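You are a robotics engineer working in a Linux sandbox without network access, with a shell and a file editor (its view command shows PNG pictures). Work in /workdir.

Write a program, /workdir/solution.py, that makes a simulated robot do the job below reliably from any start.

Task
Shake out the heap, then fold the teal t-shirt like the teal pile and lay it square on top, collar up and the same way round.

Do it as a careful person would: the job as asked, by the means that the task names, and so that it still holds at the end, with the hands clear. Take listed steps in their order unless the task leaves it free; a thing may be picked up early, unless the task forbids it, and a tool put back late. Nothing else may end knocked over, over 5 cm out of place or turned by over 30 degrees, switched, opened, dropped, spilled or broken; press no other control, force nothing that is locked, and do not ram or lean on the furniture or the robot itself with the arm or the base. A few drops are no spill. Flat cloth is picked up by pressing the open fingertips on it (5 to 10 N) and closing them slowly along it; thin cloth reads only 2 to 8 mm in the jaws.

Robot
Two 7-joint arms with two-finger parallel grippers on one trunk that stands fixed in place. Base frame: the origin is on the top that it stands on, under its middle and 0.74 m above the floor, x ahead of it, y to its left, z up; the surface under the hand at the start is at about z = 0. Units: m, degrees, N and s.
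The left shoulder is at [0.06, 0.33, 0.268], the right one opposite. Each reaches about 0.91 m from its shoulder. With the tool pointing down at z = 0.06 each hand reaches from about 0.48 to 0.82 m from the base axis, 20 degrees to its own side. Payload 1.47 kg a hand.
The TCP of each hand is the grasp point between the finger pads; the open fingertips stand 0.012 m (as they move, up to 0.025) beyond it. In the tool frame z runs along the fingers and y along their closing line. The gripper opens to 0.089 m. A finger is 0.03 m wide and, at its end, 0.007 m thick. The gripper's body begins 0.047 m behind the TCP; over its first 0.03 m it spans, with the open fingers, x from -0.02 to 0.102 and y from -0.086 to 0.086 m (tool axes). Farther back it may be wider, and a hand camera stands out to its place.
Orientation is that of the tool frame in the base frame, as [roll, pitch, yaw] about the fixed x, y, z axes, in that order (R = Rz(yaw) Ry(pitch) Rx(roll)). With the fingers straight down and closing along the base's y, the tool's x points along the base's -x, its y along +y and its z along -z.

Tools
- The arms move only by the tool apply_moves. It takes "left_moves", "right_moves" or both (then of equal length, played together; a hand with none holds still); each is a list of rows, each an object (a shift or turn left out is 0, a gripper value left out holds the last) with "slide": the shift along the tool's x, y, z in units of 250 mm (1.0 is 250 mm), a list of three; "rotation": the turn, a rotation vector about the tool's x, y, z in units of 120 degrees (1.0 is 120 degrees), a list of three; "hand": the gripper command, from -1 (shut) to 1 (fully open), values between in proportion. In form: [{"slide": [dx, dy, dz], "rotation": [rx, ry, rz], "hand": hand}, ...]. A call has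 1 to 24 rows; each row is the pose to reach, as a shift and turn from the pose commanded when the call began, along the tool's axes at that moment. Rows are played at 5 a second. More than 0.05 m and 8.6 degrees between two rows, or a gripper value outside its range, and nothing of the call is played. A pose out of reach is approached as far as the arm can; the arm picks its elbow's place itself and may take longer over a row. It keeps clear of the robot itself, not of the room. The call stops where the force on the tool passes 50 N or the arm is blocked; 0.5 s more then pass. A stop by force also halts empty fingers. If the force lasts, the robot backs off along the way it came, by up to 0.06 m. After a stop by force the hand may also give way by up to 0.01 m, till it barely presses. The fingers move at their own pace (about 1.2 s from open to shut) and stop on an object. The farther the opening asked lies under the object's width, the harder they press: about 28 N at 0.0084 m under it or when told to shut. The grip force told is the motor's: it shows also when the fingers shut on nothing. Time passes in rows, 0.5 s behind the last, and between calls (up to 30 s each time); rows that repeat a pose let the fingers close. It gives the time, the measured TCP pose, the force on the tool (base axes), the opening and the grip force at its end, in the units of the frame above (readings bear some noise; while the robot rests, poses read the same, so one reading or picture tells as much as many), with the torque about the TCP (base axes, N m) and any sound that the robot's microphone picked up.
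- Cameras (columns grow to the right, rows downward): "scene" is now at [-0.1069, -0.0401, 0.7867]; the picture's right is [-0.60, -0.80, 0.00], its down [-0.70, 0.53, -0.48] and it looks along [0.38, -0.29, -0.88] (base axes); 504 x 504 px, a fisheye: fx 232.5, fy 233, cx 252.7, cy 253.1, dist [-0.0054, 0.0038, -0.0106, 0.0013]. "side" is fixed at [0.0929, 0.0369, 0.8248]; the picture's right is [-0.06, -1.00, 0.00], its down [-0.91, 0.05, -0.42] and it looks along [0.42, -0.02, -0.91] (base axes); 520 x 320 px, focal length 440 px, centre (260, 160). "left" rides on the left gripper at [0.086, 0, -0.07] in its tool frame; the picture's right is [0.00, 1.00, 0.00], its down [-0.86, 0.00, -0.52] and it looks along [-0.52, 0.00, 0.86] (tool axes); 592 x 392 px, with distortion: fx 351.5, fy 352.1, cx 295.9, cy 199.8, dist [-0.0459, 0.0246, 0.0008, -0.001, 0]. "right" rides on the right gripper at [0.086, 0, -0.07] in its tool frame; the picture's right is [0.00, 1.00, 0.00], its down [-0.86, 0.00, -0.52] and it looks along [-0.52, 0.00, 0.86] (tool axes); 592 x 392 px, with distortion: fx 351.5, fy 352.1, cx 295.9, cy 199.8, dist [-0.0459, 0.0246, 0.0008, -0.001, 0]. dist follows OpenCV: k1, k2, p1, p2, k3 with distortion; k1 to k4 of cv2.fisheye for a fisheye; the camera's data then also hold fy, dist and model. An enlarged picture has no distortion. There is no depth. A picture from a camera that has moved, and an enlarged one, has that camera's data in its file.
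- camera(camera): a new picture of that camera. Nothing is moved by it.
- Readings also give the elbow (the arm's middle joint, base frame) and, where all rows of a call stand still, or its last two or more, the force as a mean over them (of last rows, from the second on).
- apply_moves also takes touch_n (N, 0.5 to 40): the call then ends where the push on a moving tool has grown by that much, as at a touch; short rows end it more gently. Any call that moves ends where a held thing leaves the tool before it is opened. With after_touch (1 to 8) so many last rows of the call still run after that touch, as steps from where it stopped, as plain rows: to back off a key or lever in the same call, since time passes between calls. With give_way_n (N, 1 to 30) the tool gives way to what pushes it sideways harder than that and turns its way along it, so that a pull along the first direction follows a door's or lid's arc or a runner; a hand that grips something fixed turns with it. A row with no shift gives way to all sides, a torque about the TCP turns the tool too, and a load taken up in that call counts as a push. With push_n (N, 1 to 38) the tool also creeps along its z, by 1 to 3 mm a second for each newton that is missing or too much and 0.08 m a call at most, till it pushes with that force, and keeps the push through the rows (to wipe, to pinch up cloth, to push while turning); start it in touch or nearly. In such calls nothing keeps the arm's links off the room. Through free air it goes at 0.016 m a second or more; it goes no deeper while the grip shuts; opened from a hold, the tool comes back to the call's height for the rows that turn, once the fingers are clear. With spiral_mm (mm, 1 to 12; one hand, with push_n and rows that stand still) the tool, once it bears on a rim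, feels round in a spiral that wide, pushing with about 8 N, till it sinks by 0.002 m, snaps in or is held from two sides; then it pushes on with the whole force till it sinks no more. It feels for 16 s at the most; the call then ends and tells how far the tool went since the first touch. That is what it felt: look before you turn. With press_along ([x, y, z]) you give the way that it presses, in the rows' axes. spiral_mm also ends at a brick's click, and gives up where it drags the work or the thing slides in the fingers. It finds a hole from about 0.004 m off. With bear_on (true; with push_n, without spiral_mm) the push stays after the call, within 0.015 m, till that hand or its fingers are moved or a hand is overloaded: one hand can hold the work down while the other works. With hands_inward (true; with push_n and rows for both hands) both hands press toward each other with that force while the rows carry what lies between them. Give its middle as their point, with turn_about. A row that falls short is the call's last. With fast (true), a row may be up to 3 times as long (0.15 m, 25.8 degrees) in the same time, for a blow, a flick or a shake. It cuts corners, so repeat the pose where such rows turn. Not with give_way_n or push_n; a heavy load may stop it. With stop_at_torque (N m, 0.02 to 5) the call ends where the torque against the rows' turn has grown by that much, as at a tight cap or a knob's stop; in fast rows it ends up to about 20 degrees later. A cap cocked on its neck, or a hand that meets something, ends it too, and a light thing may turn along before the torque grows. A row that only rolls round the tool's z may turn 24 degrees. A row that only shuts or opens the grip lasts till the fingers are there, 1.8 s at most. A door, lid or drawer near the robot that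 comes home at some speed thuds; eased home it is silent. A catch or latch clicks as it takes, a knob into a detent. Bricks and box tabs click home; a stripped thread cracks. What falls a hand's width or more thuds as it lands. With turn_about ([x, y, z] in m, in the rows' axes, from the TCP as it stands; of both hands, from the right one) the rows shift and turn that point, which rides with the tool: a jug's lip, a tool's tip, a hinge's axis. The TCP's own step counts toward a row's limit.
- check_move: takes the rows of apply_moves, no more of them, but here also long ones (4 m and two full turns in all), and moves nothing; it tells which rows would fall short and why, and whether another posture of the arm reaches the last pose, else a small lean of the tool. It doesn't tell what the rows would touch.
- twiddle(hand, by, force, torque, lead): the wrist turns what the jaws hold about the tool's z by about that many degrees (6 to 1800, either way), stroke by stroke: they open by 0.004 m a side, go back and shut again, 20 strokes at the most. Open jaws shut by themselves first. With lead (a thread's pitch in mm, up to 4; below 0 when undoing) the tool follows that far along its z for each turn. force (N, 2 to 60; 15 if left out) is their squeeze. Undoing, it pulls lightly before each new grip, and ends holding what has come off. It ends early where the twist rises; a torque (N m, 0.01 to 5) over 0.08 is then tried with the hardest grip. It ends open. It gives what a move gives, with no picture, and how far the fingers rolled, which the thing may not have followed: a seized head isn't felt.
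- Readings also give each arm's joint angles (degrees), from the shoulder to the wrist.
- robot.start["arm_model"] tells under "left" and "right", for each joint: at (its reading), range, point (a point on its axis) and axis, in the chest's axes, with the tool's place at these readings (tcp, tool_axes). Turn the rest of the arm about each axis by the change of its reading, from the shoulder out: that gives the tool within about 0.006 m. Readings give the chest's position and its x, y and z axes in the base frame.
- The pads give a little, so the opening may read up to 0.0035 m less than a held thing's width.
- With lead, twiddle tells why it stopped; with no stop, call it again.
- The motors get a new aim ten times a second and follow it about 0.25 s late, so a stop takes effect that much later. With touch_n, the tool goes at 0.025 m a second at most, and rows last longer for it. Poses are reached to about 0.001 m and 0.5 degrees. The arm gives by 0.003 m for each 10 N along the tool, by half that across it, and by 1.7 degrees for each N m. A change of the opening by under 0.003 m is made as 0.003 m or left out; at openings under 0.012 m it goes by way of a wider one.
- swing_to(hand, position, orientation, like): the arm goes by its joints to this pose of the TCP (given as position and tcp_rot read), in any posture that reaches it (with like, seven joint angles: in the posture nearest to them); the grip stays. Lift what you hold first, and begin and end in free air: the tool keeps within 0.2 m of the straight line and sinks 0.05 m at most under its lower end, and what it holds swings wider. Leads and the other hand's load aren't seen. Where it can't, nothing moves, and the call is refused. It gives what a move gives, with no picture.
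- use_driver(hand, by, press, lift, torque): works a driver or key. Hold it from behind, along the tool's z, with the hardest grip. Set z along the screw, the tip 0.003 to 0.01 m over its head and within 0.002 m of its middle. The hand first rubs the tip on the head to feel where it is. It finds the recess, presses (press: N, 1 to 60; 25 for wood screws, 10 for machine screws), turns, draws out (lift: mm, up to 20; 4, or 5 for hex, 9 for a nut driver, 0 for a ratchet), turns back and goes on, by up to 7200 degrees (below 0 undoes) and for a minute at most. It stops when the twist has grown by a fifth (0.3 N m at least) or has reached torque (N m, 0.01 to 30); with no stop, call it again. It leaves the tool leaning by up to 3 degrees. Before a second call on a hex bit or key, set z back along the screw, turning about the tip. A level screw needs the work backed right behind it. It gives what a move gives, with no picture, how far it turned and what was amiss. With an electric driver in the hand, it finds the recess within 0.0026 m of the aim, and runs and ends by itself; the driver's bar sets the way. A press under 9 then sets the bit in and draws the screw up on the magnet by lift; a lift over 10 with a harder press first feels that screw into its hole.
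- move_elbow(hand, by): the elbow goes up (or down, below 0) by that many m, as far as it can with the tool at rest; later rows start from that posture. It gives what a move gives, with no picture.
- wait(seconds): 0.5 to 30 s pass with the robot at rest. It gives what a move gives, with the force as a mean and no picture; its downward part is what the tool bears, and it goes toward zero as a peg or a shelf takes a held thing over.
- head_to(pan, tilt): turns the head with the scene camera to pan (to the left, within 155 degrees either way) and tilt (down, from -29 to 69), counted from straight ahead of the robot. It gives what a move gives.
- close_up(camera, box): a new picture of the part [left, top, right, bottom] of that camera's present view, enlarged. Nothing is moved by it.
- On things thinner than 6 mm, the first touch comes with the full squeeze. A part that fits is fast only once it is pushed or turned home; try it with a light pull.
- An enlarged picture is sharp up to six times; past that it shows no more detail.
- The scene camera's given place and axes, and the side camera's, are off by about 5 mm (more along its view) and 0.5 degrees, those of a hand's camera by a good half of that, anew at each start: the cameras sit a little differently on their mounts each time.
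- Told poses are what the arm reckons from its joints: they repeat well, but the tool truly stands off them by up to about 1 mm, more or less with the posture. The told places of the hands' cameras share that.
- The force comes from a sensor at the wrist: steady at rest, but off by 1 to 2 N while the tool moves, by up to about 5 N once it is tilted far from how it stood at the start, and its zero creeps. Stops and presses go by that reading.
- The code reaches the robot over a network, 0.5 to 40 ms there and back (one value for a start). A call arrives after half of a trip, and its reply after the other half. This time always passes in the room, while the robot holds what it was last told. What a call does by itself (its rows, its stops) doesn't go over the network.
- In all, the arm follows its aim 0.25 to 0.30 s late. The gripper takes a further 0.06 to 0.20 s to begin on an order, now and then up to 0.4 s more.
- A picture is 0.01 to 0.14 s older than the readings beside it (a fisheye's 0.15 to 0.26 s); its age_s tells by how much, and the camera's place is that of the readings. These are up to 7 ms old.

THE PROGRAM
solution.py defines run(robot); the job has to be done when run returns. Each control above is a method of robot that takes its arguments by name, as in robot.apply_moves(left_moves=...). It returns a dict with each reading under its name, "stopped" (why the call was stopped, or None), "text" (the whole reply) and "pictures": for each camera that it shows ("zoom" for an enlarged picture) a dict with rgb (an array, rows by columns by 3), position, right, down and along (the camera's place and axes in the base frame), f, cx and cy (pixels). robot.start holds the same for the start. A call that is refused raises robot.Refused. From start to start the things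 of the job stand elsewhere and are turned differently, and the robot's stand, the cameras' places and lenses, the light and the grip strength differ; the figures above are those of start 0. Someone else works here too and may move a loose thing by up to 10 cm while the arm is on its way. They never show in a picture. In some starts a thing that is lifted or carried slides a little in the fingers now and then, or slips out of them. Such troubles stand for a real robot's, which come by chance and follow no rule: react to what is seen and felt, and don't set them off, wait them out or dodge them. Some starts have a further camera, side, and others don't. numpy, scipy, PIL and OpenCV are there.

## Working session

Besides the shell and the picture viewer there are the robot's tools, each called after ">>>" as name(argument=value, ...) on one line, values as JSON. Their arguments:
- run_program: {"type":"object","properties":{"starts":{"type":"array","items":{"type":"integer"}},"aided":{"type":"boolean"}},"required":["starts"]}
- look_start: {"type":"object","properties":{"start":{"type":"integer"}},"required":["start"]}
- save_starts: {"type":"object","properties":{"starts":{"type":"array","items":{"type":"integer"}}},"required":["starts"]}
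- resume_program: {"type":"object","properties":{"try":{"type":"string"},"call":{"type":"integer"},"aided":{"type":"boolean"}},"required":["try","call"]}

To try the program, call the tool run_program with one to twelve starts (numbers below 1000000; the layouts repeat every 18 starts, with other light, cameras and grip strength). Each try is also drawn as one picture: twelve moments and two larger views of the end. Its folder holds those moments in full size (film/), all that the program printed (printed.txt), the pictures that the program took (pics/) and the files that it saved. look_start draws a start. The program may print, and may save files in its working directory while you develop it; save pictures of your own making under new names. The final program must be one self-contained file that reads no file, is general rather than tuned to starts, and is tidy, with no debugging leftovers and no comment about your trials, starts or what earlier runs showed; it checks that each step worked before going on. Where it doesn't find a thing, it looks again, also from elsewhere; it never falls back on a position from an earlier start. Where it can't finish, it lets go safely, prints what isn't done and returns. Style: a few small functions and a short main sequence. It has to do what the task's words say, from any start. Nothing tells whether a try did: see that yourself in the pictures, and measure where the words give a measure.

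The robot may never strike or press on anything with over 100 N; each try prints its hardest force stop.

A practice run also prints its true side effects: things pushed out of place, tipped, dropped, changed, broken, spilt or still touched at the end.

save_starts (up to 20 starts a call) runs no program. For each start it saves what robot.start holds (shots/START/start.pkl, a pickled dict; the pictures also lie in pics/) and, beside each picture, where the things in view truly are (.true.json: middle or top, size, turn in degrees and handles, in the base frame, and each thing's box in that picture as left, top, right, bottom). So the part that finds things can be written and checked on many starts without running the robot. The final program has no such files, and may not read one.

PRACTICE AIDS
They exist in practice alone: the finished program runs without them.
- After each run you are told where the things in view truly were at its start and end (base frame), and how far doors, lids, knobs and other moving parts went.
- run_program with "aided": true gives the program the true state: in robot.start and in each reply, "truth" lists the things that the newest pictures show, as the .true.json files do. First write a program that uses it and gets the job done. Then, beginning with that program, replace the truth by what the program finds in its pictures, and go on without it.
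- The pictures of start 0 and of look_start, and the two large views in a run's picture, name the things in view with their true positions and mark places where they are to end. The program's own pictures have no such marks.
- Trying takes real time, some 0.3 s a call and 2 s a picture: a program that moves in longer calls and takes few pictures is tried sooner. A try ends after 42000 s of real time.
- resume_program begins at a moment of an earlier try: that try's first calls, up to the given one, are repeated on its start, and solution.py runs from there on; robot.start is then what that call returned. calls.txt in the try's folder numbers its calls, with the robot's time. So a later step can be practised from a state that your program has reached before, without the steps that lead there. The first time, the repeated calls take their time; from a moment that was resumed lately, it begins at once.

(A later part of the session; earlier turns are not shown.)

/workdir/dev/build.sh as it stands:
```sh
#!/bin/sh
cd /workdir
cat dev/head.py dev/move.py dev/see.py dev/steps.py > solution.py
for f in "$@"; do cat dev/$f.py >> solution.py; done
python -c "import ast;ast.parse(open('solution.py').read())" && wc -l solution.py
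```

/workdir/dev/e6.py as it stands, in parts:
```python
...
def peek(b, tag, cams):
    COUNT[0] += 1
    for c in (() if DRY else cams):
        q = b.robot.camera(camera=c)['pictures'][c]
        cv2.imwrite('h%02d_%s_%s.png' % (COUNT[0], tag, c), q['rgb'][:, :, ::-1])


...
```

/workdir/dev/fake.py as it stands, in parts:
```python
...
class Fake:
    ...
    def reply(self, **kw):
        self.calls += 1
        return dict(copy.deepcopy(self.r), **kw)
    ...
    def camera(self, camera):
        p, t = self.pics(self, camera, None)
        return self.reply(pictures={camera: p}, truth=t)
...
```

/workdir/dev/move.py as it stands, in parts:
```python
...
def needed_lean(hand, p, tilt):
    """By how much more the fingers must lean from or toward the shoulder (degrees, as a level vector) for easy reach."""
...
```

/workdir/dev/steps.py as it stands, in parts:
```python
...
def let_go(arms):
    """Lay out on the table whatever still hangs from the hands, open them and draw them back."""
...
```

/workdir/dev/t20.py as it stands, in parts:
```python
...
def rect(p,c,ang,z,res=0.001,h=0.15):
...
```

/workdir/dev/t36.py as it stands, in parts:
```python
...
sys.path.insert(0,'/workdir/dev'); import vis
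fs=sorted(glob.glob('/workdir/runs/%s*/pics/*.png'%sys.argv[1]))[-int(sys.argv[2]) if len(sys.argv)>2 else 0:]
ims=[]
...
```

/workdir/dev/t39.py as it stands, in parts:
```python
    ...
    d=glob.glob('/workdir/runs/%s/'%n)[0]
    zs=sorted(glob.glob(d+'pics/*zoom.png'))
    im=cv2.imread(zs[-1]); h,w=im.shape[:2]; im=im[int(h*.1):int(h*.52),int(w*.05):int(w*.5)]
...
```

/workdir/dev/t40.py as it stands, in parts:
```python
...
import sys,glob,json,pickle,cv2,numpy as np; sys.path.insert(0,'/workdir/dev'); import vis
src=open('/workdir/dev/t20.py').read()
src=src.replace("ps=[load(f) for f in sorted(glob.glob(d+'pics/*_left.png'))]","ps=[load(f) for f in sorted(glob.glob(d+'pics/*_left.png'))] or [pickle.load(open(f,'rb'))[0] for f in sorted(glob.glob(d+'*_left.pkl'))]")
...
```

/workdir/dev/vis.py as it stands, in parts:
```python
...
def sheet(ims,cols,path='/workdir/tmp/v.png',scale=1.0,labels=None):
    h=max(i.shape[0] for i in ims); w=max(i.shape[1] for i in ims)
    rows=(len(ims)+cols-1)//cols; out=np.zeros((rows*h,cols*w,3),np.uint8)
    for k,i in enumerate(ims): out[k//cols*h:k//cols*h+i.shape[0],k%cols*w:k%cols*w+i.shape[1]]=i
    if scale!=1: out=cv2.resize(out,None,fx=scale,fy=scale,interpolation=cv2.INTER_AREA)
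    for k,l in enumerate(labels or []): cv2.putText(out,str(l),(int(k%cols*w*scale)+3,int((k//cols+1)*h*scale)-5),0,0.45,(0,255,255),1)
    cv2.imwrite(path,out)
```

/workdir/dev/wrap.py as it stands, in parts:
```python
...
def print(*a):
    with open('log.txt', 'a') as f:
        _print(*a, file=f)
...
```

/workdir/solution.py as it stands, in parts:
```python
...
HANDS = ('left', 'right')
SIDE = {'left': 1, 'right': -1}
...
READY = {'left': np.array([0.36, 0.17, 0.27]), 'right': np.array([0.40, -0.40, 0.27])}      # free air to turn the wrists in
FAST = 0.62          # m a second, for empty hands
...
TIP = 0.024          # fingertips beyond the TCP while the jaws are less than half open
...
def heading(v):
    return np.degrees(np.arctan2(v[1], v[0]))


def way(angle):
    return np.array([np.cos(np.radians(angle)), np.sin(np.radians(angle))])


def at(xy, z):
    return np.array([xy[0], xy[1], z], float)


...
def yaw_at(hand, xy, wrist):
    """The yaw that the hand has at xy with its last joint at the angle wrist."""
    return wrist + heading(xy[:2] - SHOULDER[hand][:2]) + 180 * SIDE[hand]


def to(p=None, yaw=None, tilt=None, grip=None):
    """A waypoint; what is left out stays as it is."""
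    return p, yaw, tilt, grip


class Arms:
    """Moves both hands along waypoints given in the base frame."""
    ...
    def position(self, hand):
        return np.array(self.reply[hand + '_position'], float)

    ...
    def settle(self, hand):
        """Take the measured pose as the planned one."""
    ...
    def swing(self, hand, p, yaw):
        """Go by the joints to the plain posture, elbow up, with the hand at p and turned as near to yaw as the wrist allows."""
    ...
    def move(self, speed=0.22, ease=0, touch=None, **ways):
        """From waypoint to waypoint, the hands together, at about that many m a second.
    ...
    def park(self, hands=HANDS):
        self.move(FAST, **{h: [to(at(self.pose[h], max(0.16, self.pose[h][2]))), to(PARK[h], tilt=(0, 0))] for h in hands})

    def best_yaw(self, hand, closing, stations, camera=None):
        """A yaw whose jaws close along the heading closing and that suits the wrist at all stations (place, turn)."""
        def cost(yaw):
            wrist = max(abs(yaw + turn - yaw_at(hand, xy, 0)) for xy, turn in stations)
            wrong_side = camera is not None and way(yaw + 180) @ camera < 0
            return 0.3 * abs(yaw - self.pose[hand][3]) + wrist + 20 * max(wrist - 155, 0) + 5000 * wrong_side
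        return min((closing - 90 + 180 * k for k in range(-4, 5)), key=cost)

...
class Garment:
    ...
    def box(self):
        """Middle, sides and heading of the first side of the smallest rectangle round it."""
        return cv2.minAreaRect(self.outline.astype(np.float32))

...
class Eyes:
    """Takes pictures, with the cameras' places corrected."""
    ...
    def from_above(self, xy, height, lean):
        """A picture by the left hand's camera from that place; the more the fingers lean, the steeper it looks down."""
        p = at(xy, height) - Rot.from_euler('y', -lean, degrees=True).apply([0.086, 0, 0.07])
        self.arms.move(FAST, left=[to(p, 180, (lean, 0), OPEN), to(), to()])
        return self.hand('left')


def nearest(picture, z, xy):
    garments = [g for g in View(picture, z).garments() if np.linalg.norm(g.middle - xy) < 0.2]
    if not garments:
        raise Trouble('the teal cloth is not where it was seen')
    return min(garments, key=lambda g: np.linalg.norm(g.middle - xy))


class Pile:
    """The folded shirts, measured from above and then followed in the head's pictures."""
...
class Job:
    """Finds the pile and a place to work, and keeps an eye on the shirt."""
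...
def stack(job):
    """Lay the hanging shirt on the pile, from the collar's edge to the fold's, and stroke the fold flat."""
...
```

```bash
cd /workdir && cat > dev/t43.py <<'EOF'
"""t43.py RUN: pile parameters of unaided runs, keyed by the robot's time at the end of stack()"""
import sys,glob,json,cv2,numpy as np
exec(''.join(open('/workdir/dev/%s.py'%n).read() for n in ('head','move','see','steps')))
def load(f):
    p=json.load(open(f[:-3]+'json')); p['rgb']=cv2.imread(f)[:,:,::-1].copy(); p['position']=np.array(p['position']); return p
out={}
for d in sum([sorted(glob.glob('/workdir/runs/%s*/'%r)) for r in sys.argv[1:]],[]):
    ps=[load(f) for f in sorted(glob.glob(d+'pics/*_left.png'))]
    tops=[p for p in ps if abs(p['position'][2]-0.44)<0.006]
    xy=tops[1]['position'][:2]-(0.11,0)
    top=nearest(tops[1],0.038,xy); m,sides,ang=top.box(); m=np.array(m)
    q=max(range(4),key=lambda k:way(ang+90*k)@(m-top.motif)); ang=heading(way(ang+90*q))
    calls=open(d+'calls.txt').read().splitlines()
    c=calls[-5].split()
    out[d[14:-1]]=[int(c[0]),float(c[1])]+np.round([*m,ang,sides[q%2],sides[1-q%2],*top.motif],4).tolist()
    print(d[14:-1],out[d[14:-1]],file=sys.stderr)
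print('PILES =',out)
EOF
python dev/t43.py 039 033_start500028 032_start500006 > dev/piles.py
cat > dev/res2.py <<'EOF'


def top_view(job):
    pile = job.pile
    job.arms.park(['right'])
    job.arms.swing('left', READY['left'], 180)
    top = nearest(job.eyes.from_above(pile.middle + (0.11, 0), 0.46, 8), pile.height + 0.025, pile.middle)
    job.arms.park(['left'])
    return top


def nudge(job, along, side, depth, peek):
    arms, pile = job.arms, job.pile
    out = side * way(pile.heading + 90)
    edge = pile.middle + along * way(pile.heading) + (pile.width / 2 + 0.007) * out
    yaw = arms.best_yaw('right', heading(out), [(edge, 0)])

    def beside(path):
        return [to(at(edge + v * out, TIP + pile.height + z), yaw, (0, 0), 0) for v, z in path]
    arms.swing('right', READY['right'], yaw)
    arms.move(FAST, right=[to(at(edge + 0.04 * out, 0.25), yaw, (0, 0), 0)] + beside([(0.04, 0.06), (0.04, 0.06)]))
    arms.move(0.08, right=beside([(0.04, -0.005), (0.012, -0.005), (0.007, 0.008), (-depth, 0.008), (-depth, 0.008)]))
    print('   pushed', np.round(arms.position('right'), 4), np.round(arms.reply['right_force'], 1), arms.reply['right_joint angles'])
    peek()
    arms.move(0.08, right=beside([(0.025, 0.012), (0.03, 0.06)]))


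def run(robot):
    arms = Arms(robot)
    for h in HANDS:
        y = yaw_at(h, arms.pose[h], SIDE[h] * arms.reply[h + '_joint angles'][6])
        arms.pose[h][3] = y + (arms.pose[h][3] - y + 180) % 360 - 180
        arms.settle(h)
    name = min(PILES, key=lambda k: abs(PILES[k][1] - arms.reply['time']) + 100 * np.linalg.norm(
        np.array(PILES[k][2:4]) - 0.04 * way(PILES[k][4]) + 0.09 * way(PILES[k][4] + 90) - arms.position('left')[:2]))
    print(name, arms.reply['time'])
    v = PILES[name][2:]
    job = Job.__new__(Job); job.arms = arms
    job.eyes = e = Eyes.__new__(Eyes); e.arms, e.robot, e.pan, e.head_error, e.error = arms, robot, -3, np.zeros(3), {h: np.zeros(3) for h in HANDS}
    job.pile = pile = Pile.__new__(Pile)
    pile.middle, pile.heading, pile.length, pile.width, pile.height, pile.motif = np.array(v[:2]), v[2], v[3], v[4], 0.038, np.array(v[5:7])
    for depth in DEPTHS + [None]:
        top = top_view(job)
        u, v = ((top.outline - pile.middle) @ np.array([way(pile.heading), way(pile.heading + 90)]).T).T
        k = abs(v).argmax()
        print('u %+.0f/%+.0f v %+.0f at %+.0f / %+.0f at %+.0f' % tuple(1000 * x for x in (u.max(), u.min(), v.max(), u[v.argmax()], v.min(), u[v.argmin()])))
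        if depth is None:
            break
        along = np.clip(u[np.sign(v[k]) * v > abs(v[k]) - 0.004].mean(), -0.08, 0.075)
        print('nudge', np.round(along, 3), np.sign(v[k]), depth)
        nudge(job, along, np.sign(v[k]), depth, lambda: robot.camera(camera='right'))
    arms.park()
EOF
cat > dev/depths.py <<'EOF'
DEPTHS = [0.005, 0.018, 0.018]
EOF
dev/build.sh piles depths res2
```

```text
860 solution.py039_start600012 [96, 185.0, 0.304, 0.1834, -19.6538, 0.2154, 0.1789, 0.2458, 0.2044]
039_start600013 [96, 172.9, 0.32, 0.271, -0.0, 0.212, 0.174, 0.2587, 0.2731]
039_start600014 [95, 179.8, 0.3273, 0.1784, 5.7106, 0.2123, 0.1757, 0.2651, 0.1741]
039_start600015 [94, 162.9, 0.3095, 0.1817, -12.5288, 0.2148, 0.1783, 0.2496, 0.1954]
039_start600016 [96, 182.3, 0.3278, 0.1802, -6.4831, 0.2148, 0.1779, 0.2662, 0.1885]
039_start600017 [95, 162.0, 0.2896, 0.198, -7.125, 0.2146, 0.1766, 0.2292, 0.2059]
039_start600018 [95, 161.9, 0.2902, 0.2376, 15.4612, 0.2177, 0.179, 0.2295, 0.2232]
039_start600019 [96, 180.7, 0.286, 0.2796, -3.3665, 0.215, 0.1778, 0.2242, 0.2853]
039_start600020 [96, 178.2, 0.3037, 0.1672, 22.249, 0.2166, 0.1799, 0.2451, 0.1454]
039_start600021 [96, 168.4, 0.3283, 0.2026, 1.2189, 0.2135, 0.176, 0.2665, 0.2009]
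039_start600022 [95, 179.0, 0.3408, 0.1742, 8.4711, 0.215, 0.1783, 0.2793, 0.1675]
039_start600023 [94, 171.3, 0.328, 0.1954, -13.0919, 0.2158, 0.1792, 0.2677, 0.2091]
033_start500028 [97, 170.7, 0.2924, 0.2379, 14.3227, 0.219, 0.1812, 0.2316, 0.2233]
032_start500006 [95, 162.1, 0.3319, 0.1733, 5.1944, 0.2144, 0.1793, 0.2697, 0.1674]
```

>>> resume_program(try="039_start600017", call=95)

```text
start 600017: the program crashed; ended at 187 s after 17 calls; force stops 0; side effects: none; picture: runs/040_start600017/film.png
truly, at the start (base frame, m): teal t-shirt middle [0.441, -0.067, 0.032], its own corners (two of the hem, then the upper outer ends) [[0.445, -0.146, 0.001], [0.436, -0.074, 0.001], [0.539, -0.018, 0.001], [0.364, -0.122, 0.001]], the middle of its top edge [0.463, 0.017, 0.005], 21% lying open; folded teal t-shirt middle [0.288, 0.194, 0.031], turned -97.0 degrees; folded teal t-shirt middle [0.287, 0.191, 0.01], turned -100.0 degrees; storm peg middle [0.36, 0.37, 0.008], turned -82.0 degrees; storm peg middle [0.42, 0.37, 0.008], turned -100.0 degrees; laundry tray middle [0.61, 0.256, 0.03], turned -89.0 degrees; peg tin middle [0.25, 0.37, 0.02], turned -90.0 degrees
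truly, at the end (base frame, m): teal t-shirt middle [0.278, 0.194, 0.056], its own corners (two of the hem, then the upper outer ends) [[0.376, 0.235, 0.046], [0.358, 0.15, 0.056], [0.317, 0.167, 0.065], [0.35, 0.201, 0.048]], the middle of its top edge [0.389, 0.163, 0.043], 29% lying open; storm peg middle [0.36, 0.37, 0.008], turned -82.0 degrees; storm peg middle [0.42, 0.37, 0.008], turned -100.0 degrees; peg tin middle [0.25, 0.37, 0.02], turned -90.0 degrees; folded teal t-shirt middle [0.288, 0.195, 0.031], turned -96.0 degrees; folded teal t-shirt middle [0.287, 0.191, 0.01], turned -100.0 degrees; laundry tray middle [0.61, 0.256, 0.03], turned -89.0 degrees
039_start600017 162.0
u +118/-114 v +93 at +67 / -110 at +69
nudge 0.069 -1.0 0.005
   pushed [0.348  0.0993 0.0703] [ 0.5 -1.1  1.2] [19.5, 27.0, 38.9, 116.3, -23.9, 44.6, 79.7]
u +116/-114 v +97 at +63 / -95 at +32
nudge 0.053 1.0 0.018
Traceback (most recent call last):
  File "solution.py", line 859, in run
    nudge(job, along, np.sign(v[k]), depth, lambda: robot.camera(camera='right'))
    ~~~~~^^^^^^^^^^^^^^^^^^^^^^^^^^^^^^^^^^^^^^^^^^^^^^^^^^^^^^^^^^^^^^^^^^^^^^^^
  File "solution.py", line 829, in nudge
    arms.move(FAST, right=[to(at(edge + 0.04 * out, 0.25), yaw, (0, 0), 0)] + beside([(0.04, 0.06), (0.04, 0.06)]))
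    ~~~~~~~~~^^^^^^^^^^^^^^^^^^^^^^^^^^^^^^^^^^^^^^^^^^^^^^^^^^^^^^^^^^^^^^^^^^^^^^^^^^^^^^^^^^^^^^^^^^^^^^^^^^^^^^
  File "solution.py", line 182, in move
    self.play({h: [(np.array([np.interp(k, np.arange(len(total)), column) for column in poses[h].T]), grips[h][int(np.ceil(k - 1e-6))])
    ~~~~~~~~~^^^^^^^^^^^^^^^^^^^^^^^^^^^^^^^^^^^^^^^^^^^^^^^^^^^^^^^^^^^^^^^^^^^^^^^^^^^^^^^^^^^^^^^^^^^^^^^^^^^^^^^^^^^^^^^^^^^^^^^^^^
  File "solution.py", line 130, in play
    raise Trouble(self.reply['stopped'] or short[0])
<run_path>.Trouble: right hand out of reach, approached as far as the arm can: row 7 (row 7: the arm would meet the other arm; short by 0.011 m and 1.0 degrees)
```

```bash
cd /workdir && ls runs/040_start600017/pics && cat > dev/t44.py <<'EOF'
"""t44.py DIR...: top views of resume runs in the pile's frame, plus the other hand pictures"""
import sys,glob,json,cv2,numpy as np; sys.path.insert(0,'/workdir/dev'); import vis
src=open('/workdir/dev/t20.py').read(); exec(src[:src.index('ims=[]')]); exec(open('/workdir/dev/piles.py').read())
ims=[];labels=[]
for d in sys.argv[1:]:
    d=glob.glob('/workdir/runs/%s*/'%d)[0]
    v=[x for k,x in PILES.items() if k[4:]==d.split('/')[-2][4:]][0][2:]
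    for f in sorted(glob.glob(d+'pics/*.png')):
        p=load(f)
        if f.endswith('left.png') and abs(p['position'][2]-0.46)<0.006:
            ims.append(cv2.resize(rect(p,np.array(v[:2]),v[2],0.06),None,fx=1.3,fy=1.3)); labels.append(f[14:18]+f.split('/')[-1])
        elif p['position'][2]<0.25 or f.endswith('zoom.png'):
            im=p['rgb'][:,:,::-1]; im=np.clip(im*min(2.5,200/np.percentile(im,90)),0,255).astype(np.uint8)
            ims.append(cv2.resize(im,None,fx=390/im.shape[1],fy=390/im.shape[1],interpolation=cv2.INTER_AREA)); labels.append(f[14:18]+f.split('/')[-1])
vis.sheet(ims,min(len(ims),4),labels=labels)
EOF
python dev/t44.py 040
```

```text
123_left.json
123_left.png
129_right.json
129_right.png
135_left.json
135_left.png
```

View /workdir/tmp/v.png

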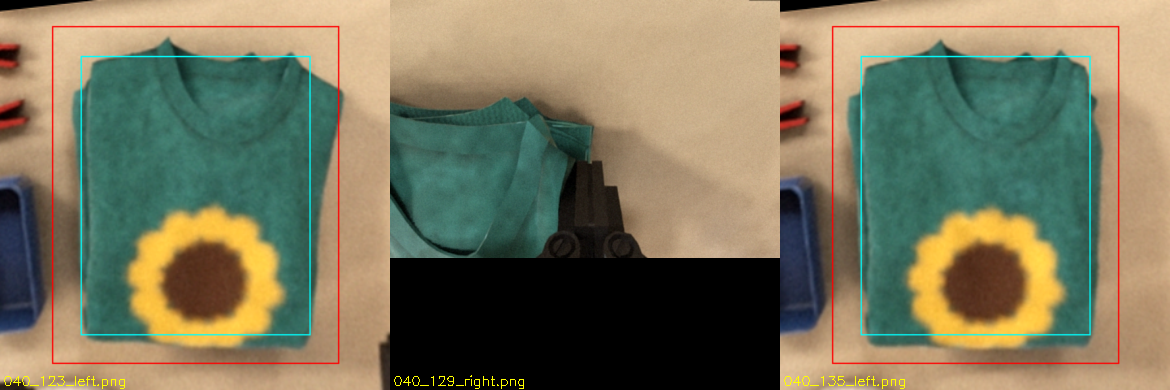

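```bash
cd /workdir && cp dev/steps.py tmp/steps_039.py && cat > dev/res2.py <<'EOF'


def top_view(job):
    pile = job.pile
    job.arms.park(['right'])
    job.arms.swing('left', READY['left'], 180)
    top = nearest(job.eyes.from_above(pile.middle + (0.11, 0), 0.46, 8), pile.height + 0.025, pile.middle)
    job.arms.park(['left'])
    return top


def push_in(job, along, beyond, depth, flat, low):
    arms, pile, ways = job.arms, job.pile, {}
    clear = beyond + 0.008
    path = [(clear, 0.2), (clear, 0.06), (clear, 0.06), (clear, -0.005), (0.012, -0.005), (0.007, low), (-depth, low), (-depth, low), (0.02, 0.012), (0.025, 0.06), (0.03, 0.06)]
    for h in HANDS:
        out = SIDE[h] * way(pile.heading + 90)
        edge = pile.middle + along * way(pile.heading) + (pile.width / 2 + (0.007 if flat else 0.015)) * out
        yaw = arms.best_yaw(h, heading(out), [(edge, 0)]) if flat else arms.best_yaw(h, pile.heading, [(edge, 0)], out)
        splay = 10 if flat else 0
        lean = -splay * out + needed_lean(h, at(edge, TIP + pile.height), -splay * out)
        print('   ', h, 'yaw', round(yaw), 'lean', np.round(lean))
        arms.swing(h, READY[h], yaw)
        ways[h] = [to(at(edge + v * out - TIP * np.radians(lean), TIP + pile.height + z), yaw, lean, 0 if flat else 0.035) for v, z in path]
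    arms.move(FAST, **{h: ways[h][:3] for h in HANDS})
    arms.move(0.08, **{h: ways[h][3:8] for h in HANDS})
    print('   pushed', [(np.round(arms.position(h), 4).tolist(), np.round(arms.reply[h + '_force'], 1).tolist(), arms.reply[h + '_joint angles']) for h in HANDS])
    arms.robot.camera(camera='left')
    arms.move(0.08, **{h: ways[h][8:] for h in HANDS})
    arms.move(FAST, left=to(at(arms.pose['left'], 0.22)))


def run(robot):
    arms = Arms(robot)
    for h in HANDS:
        y = yaw_at(h, arms.pose[h], SIDE[h] * arms.reply[h + '_joint angles'][6])
        arms.pose[h][3] = y + (arms.pose[h][3] - y + 180) % 360 - 180
        arms.settle(h)
    name = min(PILES, key=lambda k: abs(PILES[k][1] - arms.reply['time']) + 100 * np.linalg.norm(
        np.array(PILES[k][2:4]) - 0.04 * way(PILES[k][4]) + 0.09 * way(PILES[k][4] + 90) - arms.position('left')[:2]))
    print(name, arms.reply['time'])
    v = PILES[name][2:]
    job = Job.__new__(Job); job.arms = arms
    job.eyes = e = Eyes.__new__(Eyes); e.arms, e.robot, e.pan, e.head_error, e.error = arms, robot, -3, np.zeros(3), {h: np.zeros(3) for h in HANDS}
    job.pile = pile = Pile.__new__(Pile)
    pile.middle, pile.heading, pile.length, pile.width, pile.height, pile.motif = np.array(v[:2]), v[2], v[3], v[4], 0.038, np.array(v[5:7])
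    for depth in DEPTHS + [None]:
        top = top_view(job)
        u, v = ((top.outline - pile.middle) @ np.array([way(pile.heading), way(pile.heading + 90)]).T).T
        k = abs(v).argmax()
        print('u %+.0f/%+.0f v %+.0f at %+.0f / %+.0f at %+.0f' % tuple(1000 * x for x in (u.max(), u.min(), v.max(), u[v.argmax()], v.min(), u[v.argmin()])))
        if depth is None:
            break
        along = np.clip(u[np.sign(v[k]) * v > abs(v[k]) - 0.004].mean(), -0.075, 0.075)
        print('push', np.round(along, 3), depth)
        try:
            push_in(job, along, abs(v[k]) - pile.width / 2, *depth)
        except (Trouble, robot.Refused) as t:
            print('Trouble', t); let_go(arms)
    arms.park()
EOF
cat > dev/depths.py <<'EOF'
DEPTHS = [(0.005, True, 0.008), (0.012, True, 0.008)]
EOF
dev/build.sh piles depths res2
```

```text
868 solution.py
```

>>> resume_program(try="039_start600020", call=96)

```text
start 600020: the program ran to its end; ended at 224 s after 30 calls; force stops 0; side effects: none; picture: runs/041_start600020/film.png
truly, at the start (base frame, m): teal t-shirt middle [0.441, -0.067, 0.032], its own corners (two of the hem, then the upper outer ends) [[0.445, -0.146, 0.001], [0.436, -0.074, 0.001], [0.539, -0.018, 0.001], [0.364, -0.122, 0.001]], the middle of its top edge [0.463, 0.017, 0.005], 21% lying open; folded teal t-shirt middle [0.302, 0.167, 0.031], turned -69.0 degrees; folded teal t-shirt middle [0.3, 0.171, 0.01], turned -71.0 degrees; storm peg middle [0.36, 0.37, 0.008], turned -82.0 degrees; storm peg middle [0.42, 0.37, 0.008], turned -100.0 degrees; laundry tray middle [0.603, 0.247, 0.03], turned -93.0 degrees; peg tin middle [0.25, 0.37, 0.02], turned -90.0 degrees
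truly, at the end (base frame, m): teal t-shirt middle [0.298, 0.169, 0.056], its own corners (two of the hem, then the upper outer ends) [[0.341, 0.269, 0.052], [0.395, 0.15, 0.052], [0.348, 0.159, 0.057], [0.35, 0.2, 0.046]], the middle of its top edge [0.41, 0.205, 0.043], 29% lying open; folded orange shorts middle [0.329, -0.624, 0.024], turned -89.0 degrees; storm peg middle [0.36, 0.37, 0.008], turned -82.0 degrees; folded orange shorts middle [0.309, -0.627, 0.008], turned -91.0 degrees; peg tin middle [0.25, 0.37, 0.02], turned -90.0 degrees; storm peg middle [0.42, 0.37, 0.008], turned -100.0 degrees; folded teal t-shirt middle [0.302, 0.167, 0.031], turned -69.0 degrees; folded teal t-shirt middle [0.3, 0.171, 0.01], turned -71.0 degrees; orange shorts middle [0.613, -0.6, 0.038], its own corners (two of the hem, then the upper outer ends) [[0.568, -0.589, 0.005], [0.577, -0.719, 0.005], [0.681, -0.718, 0.01], [0.707, -0.57, 0.006]], the middle of its top edge [0.634, -0.675, 0.005], 18% lying open; laundry tray middle [0.62, -0.62, 0.03], turned -90.0 degrees; laundry tray middle [0.603, 0.247, 0.03], turned -93.0 degrees
039_start600020 178.2
u +125/-113 v +109 at +47 / -90 at +48
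push 0.028 (0.005, True, 0.008)
    left yaw 202 lean [-1. -8.]
    right yaw -158 lean [-4.  9.]
   pushed [([0.2952, 0.2666, 0.0696], [-0.4, 0.4, -0.1], [25.1, -30.3, -19.5, 173.9, -3.2, 34.7, 33.0]), ([0.3669, 0.0885, 0.0693], [0.0, 0.3, 0.1], [20.1, 22.7, 31.8, 122.1, -4.7, 33.5, 31.0])]
u +124/-112 v +102 at +53 / -93 at +60
push 0.041 (0.012, True, 0.008)
    left yaw 202 lean [ 2. -9.]
    right yaw -158 lean [-4.  9.]
   pushed [([0.3086, 0.2655, 0.0695], [0.0, 0.8, 0.0], [25.5, -28.5, -20.0, 173.5, -2.4, 30.8, 31.8]), ([0.3752, 0.1002, 0.0703], [0.0, 0.1, -0.1], [21.2, 25.1, 31.2, 118.3, -6.5, 35.4, 32.2])]
u +124/-113 v +98 at +6 / -87 at +94
```

>>> resume_program(try="039_start600013", call=96)

```text
start 600013: the program ran to its end; ended at 223 s after 30 calls; force stops 0; side effects: none; picture: runs/042_start600013/film.png
truly, at the start (base frame, m): teal t-shirt middle [0.441, 0.033, 0.032], its own corners (two of the hem, then the upper outer ends) [[0.445, -0.046, 0.001], [0.436, 0.026, 0.001], [0.539, 0.082, 0.001], [0.364, -0.022, 0.001]], the middle of its top edge [0.463, 0.117, 0.005], 21% lying open; folded teal t-shirt middle [0.32, 0.274, 0.031], turned -91.0 degrees; folded teal t-shirt middle [0.318, 0.276, 0.01], turned -93.0 degrees; storm peg middle [0.36, 0.47, 0.008], turned -82.0 degrees; laundry tray middle [0.597, 0.339, 0.03], turned -88.0 degrees; storm peg middle [0.42, 0.47, 0.008], turned -100.0 degrees; peg tin middle [0.25, 0.47, 0.02], turned -90.0 degrees
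truly, at the end (base frame, m): teal t-shirt middle [0.314, 0.272, 0.056], its own corners (two of the hem, then the upper outer ends) [[0.386, 0.303, 0.056], [0.384, 0.199, 0.056], [0.378, 0.249, 0.052], [0.365, 0.272, 0.071]], the middle of its top edge [0.43, 0.278, 0.043], 29% lying open; folded orange shorts middle [0.329, -0.524, 0.024], turned -89.0 degrees; folded orange shorts middle [0.309, -0.527, 0.008], turned -91.0 degrees; storm peg middle [0.36, 0.47, 0.008], turned -82.0 degrees; peg tin middle [0.25, 0.47, 0.02], turned -90.0 degrees; folded teal t-shirt middle [0.32, 0.274, 0.031], turned -91.0 degrees; storm peg middle [0.42, 0.47, 0.008], turned -100.0 degrees; folded teal t-shirt middle [0.318, 0.276, 0.01], turned -93.0 degrees; orange shorts middle [0.613, -0.5, 0.038], its own corners (two of the hem, then the upper outer ends) [[0.568, -0.489, 0.005], [0.577, -0.619, 0.005], [0.681, -0.618, 0.01], [0.707, -0.47, 0.006]], the middle of its top edge [0.634, -0.575, 0.005], 18% lying open; laundry tray middle [0.597, 0.339, 0.03], turned -88.0 degrees; laundry tray middle [0.62, -0.52, 0.03], turned -90.0 degrees
039_start600013 172.9
u +122/-108 v +99 at +92 / -103 at +28
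push 0.035 (0.005, True, 0.008)
    left yaw 180 lean [ -0. -10.]
    right yaw -180 lean [ 0. 10.]
   pushed [([0.3548, 0.3648, 0.0695], [0.2, 0.3, -0.3], [23.1, -17.1, -37.9, 161.5, -1.0, 34.7, -12.4]), ([0.3555, 0.178, 0.0701], [0.0, -0.2, 0.1], [28.2, 33.3, 33.0, 108.1, -20.2, 36.1, 71.4])]
u +122/-108 v +97 at +94 / -99 at -6
push -0.001 (0.012, True, 0.008)
    left yaw 180 lean [ -0. -10.]
    right yaw -180 lean [ 0. 10.]
   pushed [([0.3193, 0.3574, 0.0696], [0.3, 0.1, 0.0], [19.5, -26.6, -37.1, 168.4, -10.8, 36.2, -5.2]), ([0.3189, 0.1846, 0.0696], [0.1, -0.5, 0.0], [28.5, 32.3, 36.0, 111.1, -23.1, 35.2, 76.8])]
u +122/-108 v +97 at +92 / -95 at +50
```

>>> resume_program(try="039_start600015", call=94)

```text
start 600015: the program ran to its end; ended at 208 s after 30 calls; force stops 0; side effects: none; picture: runs/043_start600015/film.png
truly, at the start (base frame, m): teal t-shirt middle [0.459, -0.073, 0.032], its own corners (two of the hem, then the upper outer ends) [[0.455, 0.006, 0.001], [0.464, -0.066, 0.001], [0.361, -0.123, 0.001], [0.536, -0.018, 0.001]], the middle of its top edge [0.437, -0.157, 0.005], 20% lying open; folded teal t-shirt middle [0.306, 0.182, 0.031], turned -103.0 degrees; folded teal t-shirt middle [0.304, 0.184, 0.01], turned -105.0 degrees; laundry tray middle [0.61, 0.212, 0.03], turned -91.0 degrees; storm peg middle [0.36, 0.37, 0.008], turned -82.0 degrees; storm peg middle [0.42, 0.37, 0.008], turned -100.0 degrees; peg tin middle [0.25, 0.37, 0.02], turned -90.0 degrees
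truly, at the end (base frame, m): teal t-shirt middle [0.301, 0.186, 0.053], its own corners (two of the hem, then the upper outer ends) [[0.409, 0.243, 0.054], [0.386, 0.128, 0.052], [0.357, 0.157, 0.048], [0.358, 0.184, 0.047]], the middle of its top edge [0.406, 0.153, 0.043], 29% lying open; folded orange shorts middle [0.329, -0.624, 0.024], turned -89.0 degrees; storm peg middle [0.36, 0.37, 0.008], turned -82.0 degrees; folded orange shorts middle [0.309, -0.627, 0.008], turned -91.0 degrees; peg tin middle [0.25, 0.37, 0.02], turned -90.0 degrees; storm peg middle [0.42, 0.37, 0.008], turned -100.0 degrees; folded teal t-shirt middle [0.306, 0.182, 0.031], turned -103.0 degrees; folded teal t-shirt middle [0.304, 0.184, 0.01], turned -105.0 degrees; orange shorts middle [0.613, -0.6, 0.038], its own corners (two of the hem, then the upper outer ends) [[0.568, -0.589, 0.005], [0.577, -0.719, 0.005], [0.681, -0.718, 0.01], [0.707, -0.57, 0.006]], the middle of its top edge [0.634, -0.675, 0.005], 18% lying open; laundry tray middle [0.62, -0.62, 0.03], turned -90.0 degrees
039_start600015 162.9
u +117/-112 v +104 at +43 / -104 at +83
push 0.07 (0.005, True, 0.008)
    left yaw 167 lean [ -2. -10.]
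    right yaw -193 lean [ 2. 10.]
   pushed [([0.3998, 0.2597, 0.0706], [0.0, 1.1, 0.7], [26.2, -5.6, -18.8, 152.8, 14.6, 34.0, -17.1]), ([0.3576, 0.0728, 0.0702], [0.3, 0.3, 0.4], [17.0, 18.4, 34.9, 129.6, -13.0, 26.8, 73.6])]
u +117/-112 v +105 at +57 / -100 at +57
push 0.054 (0.012, True, 0.008)
    left yaw 167 lean [ -2. -10.]
    right yaw -193 lean [ 2. 10.]
   pushed [([0.3818, 0.2562, 0.0704], [0.5, 2.0, 2.6], [27.0, -8.7, -18.8, 156.0, 13.0, 33.8, -14.9]), ([0.3437, 0.0835, 0.0697], [0.2, 0.3, 0.5], [17.7, 18.8, 36.2, 129.7, -15.3, 26.5, 77.4])]
u +117/-112 v +104 at +70 / -99 at +86
```

```bash
cd /workdir && python dev/t44.py 041 042 043 && python - <<'EOF'
import cv2
im=cv2.imread('/workdir/tmp/v.png'); print(im.shape)
EOF
sed -i 's/vis.sheet(ims,min(len(ims),4),labels=labels)/vis.sheet(ims,min(len(ims),5),labels=labels,scale=0.9)/' dev/t44.py && python dev/t44.py 041 042 043
```

```text
(1560, 1560, 3)
```

View /workdir/tmp/v.png

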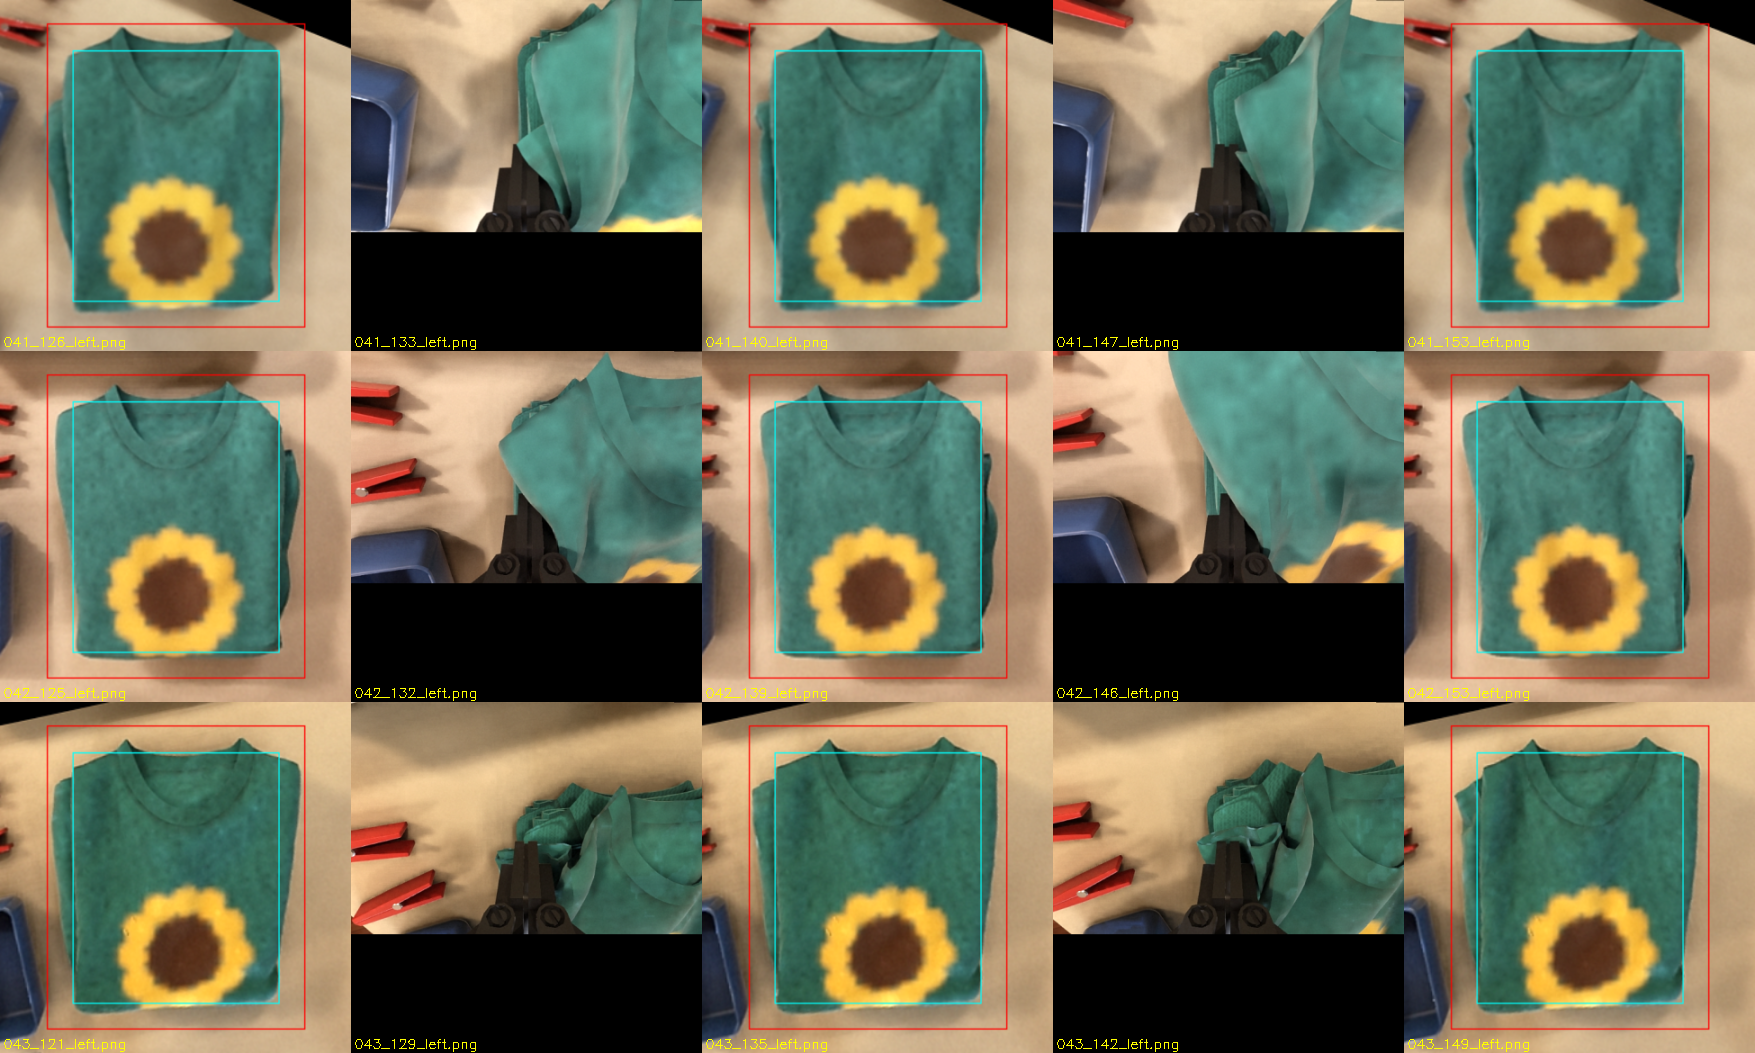

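```bash
cd /workdir && python dev/t20.py 032 033 | awk '{print $1,$4,$5}' | tr '\n' ';'; echo; python - <<'EOF'
import numpy as np
exec(''.join(open('/workdir/dev/%s.py'%n).read() for n in ('head','move','see','steps')))
exec(open('/workdir/dev/piles.py').read())
for k,v in PILES.items():
    m,hd=np.array(v[2:4]),v[4]; row=[]
    for h in HANDS:
        for along in (-0.06,0,0.04,0.08):
            out=SIDE[h]*way(hd+90); e=at(m+along*way(hd)+0.096*out,TIP+0.038)
            lean=-10*out+needed_lean(h,e,-10*out)
            row.append('%+3.0f,%+3.0f'%(lean@way(hd),lean@out))
    print(k,' | '.join(row))
EOF
grep -n "def faults" -A 18 dev/steps.py; cat dev/smoke.py | head -40
```

```text
032_start500004 u +112/-112;032_start500005 u +119/-109;032_start500006 u +116/-116;032_start500007 u +116/-111;032_start500008 u +119/-113;032_start500009 u +117/-113;032_start500010 u +117/-120;032_start500011 u +112/-108;032_start500012 u +114/-116;032_start500013 u +120/-112;032_start500014 u +121/-113;032_start500015 u +121/-112;033_start500016 u +116/-120;033_start500017 u +127/-106;033_start500018 u +121/-113;033_start500019 u +119/-117;033_start500020 u +121/-112;033_start500021 u +119/-114;033_start500022 u +121/-108;033_start500024 u +122/-113;033_start500028 u +119/-133;033_start500029 u +125/-115;033_start500030 u +119/-112;033_start500031 u +125/-113;
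039_start600012  -0,-10 |  -0,-10 |  -0,-10 |  -0,-10 |  +0,-10 |  +0,-10 |  +0,-10 |  +0,-10
039_start600013  -4,-11 |  -0,-10 |  -0,-10 |  -0,-10 |  +0,-10 |  +0,-10 |  +0,-10 |  +0,-10
039_start600014  -9, -6 |  +0,-10 |  +0,-10 |  +0,-10 |  -0,-10 |  -0,-10 |  -0,-10 |  -0,-10
039_start600015  -3,-10 |  -0,-10 |  -0,-10 |  -0,-10 |  +0,-10 |  +0,-10 |  +0,-10 |  +0,-10
039_start600016  -3,-10 |  -0,-10 |  -0,-10 |  -0,-10 |  +0,-10 |  +0,-10 |  +0,-10 |  +0,-10
039_start600017 -11,-10 |  -0,-10 |  -0,-10 |  -0,-10 |  +0,-10 |  +0,-10 |  +0,-10 |  +0,-10
039_start600018 -21, -2 |  -9, -8 |  +0,-10 |  +0,-10 |  -0,-10 |  -0,-10 |  -0,-10 |  -0,-10
039_start600019  -8,-13 |  -0,-10 |  -0,-10 |  -0,-10 |  +0,-10 |  +0,-10 |  +0,-10 |  +0,-10
039_start600020 -12, +6 |  -7, -3 |  -2, -9 |  -0,-10 |  +0,-10 |  +0,-10 |  +0,-10 |  +0,-10
039_start600021  -7, -9 |  -0,-10 |  -0,-10 |  -0,-10 |  +0,-10 |  +0,-10 |  +0,-10 |  +0,-10
039_start600022  -7, -6 |  +0,-10 |  +0,-10 |  +0,-10 |  -0,-10 |  -0,-10 |  -0,-10 |  -0,-10
039_start600023  +0,-10 |  +0,-10 |  +0,-10 |  +0,-10 |  -0,-10 |  -0,-10 |  -0,-10 |  -0,-10
033_start500028 -20, -3 |  -8, -8 |  -0,-10 |  -0,-10 |  +0,-10 |  +0,-10 |  +0,-10 |  +0,-10
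032_start500006  -7, -7 |  -0,-10 |  -0,-10 |  -0,-10 |  +0,-10 |  +0,-10 |  +0,-10 |  +0,-10
316:def faults(job):
317-    """What a look from above finds amiss with the shirt on the pile."""
318-    pile = job.pile
319-    job.arms.park(['right'])
320-    job.arms.swing('left', READY['left'], 180)
321-    top = nearest(job.eyes.from_above(pile.middle + (0.11, 0), 0.46, 8), pile.height + 0.025, pile.middle)
322-    job.arms.park()
323-    extent = abs((top.outline - pile.middle) @ np.array([way(pile.heading), way(pile.heading + 90)]).T).max(0)
324-    beyond = (extent - (pile.length / 2, pile.width / 2)).max()
325-    found = []
326-    if beyond > 0.02:
327-        found.append('it sticks out by %.1f cm' % (100 * beyond))
328-    if top.motif is None or np.linalg.norm(top.motif - pile.motif) > 0.025:
329-        found.append('its print is not over that of the pile')
330-    return found
331-
332-
333-def needed_step(job, shirt, body):
334-    """The step that the shirt needs next, as it lies now."""
import sys,os,pickle,glob; sys.path[:0]=['/workdir/dev','/workdir']
os.makedirs('/workdir/tmp/smoke',exist_ok=True); os.chdir('/workdir/tmp/smoke')
for f in glob.glob('*'): os.remove(f)
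import fake, solution as S, numpy as np
L=lambda f:pickle.load(open(glob.glob('/workdir/runs/'+f+'.pkl')[0],'rb'))[:2]
for hang in ('008_start3/s01_hang1','008_start0/s01_hang1'):
    looks=['013_start3/a_head','012_start3/s02_laid1','017_start31/s047_look_scene','017_start31/s060_look_scene','017_start31/s073_look_scene']
    last=[]
    lefts=['013_start3/a_left','013_start3/b_pile1','013_start3/b_pile2','013_start3/c_heap']
    def pics(self,cam,box):
        tag=S.STATE['robot'].tag
        if cam=='scene' and tag=='look': last[:]=[looks[0]]
        if cam=='left' and tag=='tuck': return L(last[0])
        if cam=='scene': return L(looks.pop(0) if tag=='look' else hang if tag=='shake_out' else '013_start3/a_head')
        if cam=='left' and lefts: return L(lefts.pop(0))
        return L('013_start3/a_right' if tag=='start' else '013_start3/b_pile2')
    S.offset=lambda *a:(np.zeros(2),1)
    f=fake.Fake(12,pics); S.STATE.clear()
    for h in S.HANDS: f.r[h+'_gripper_width']=0.0888
    S.run(f); print(f.r['time'],f.calls)
```

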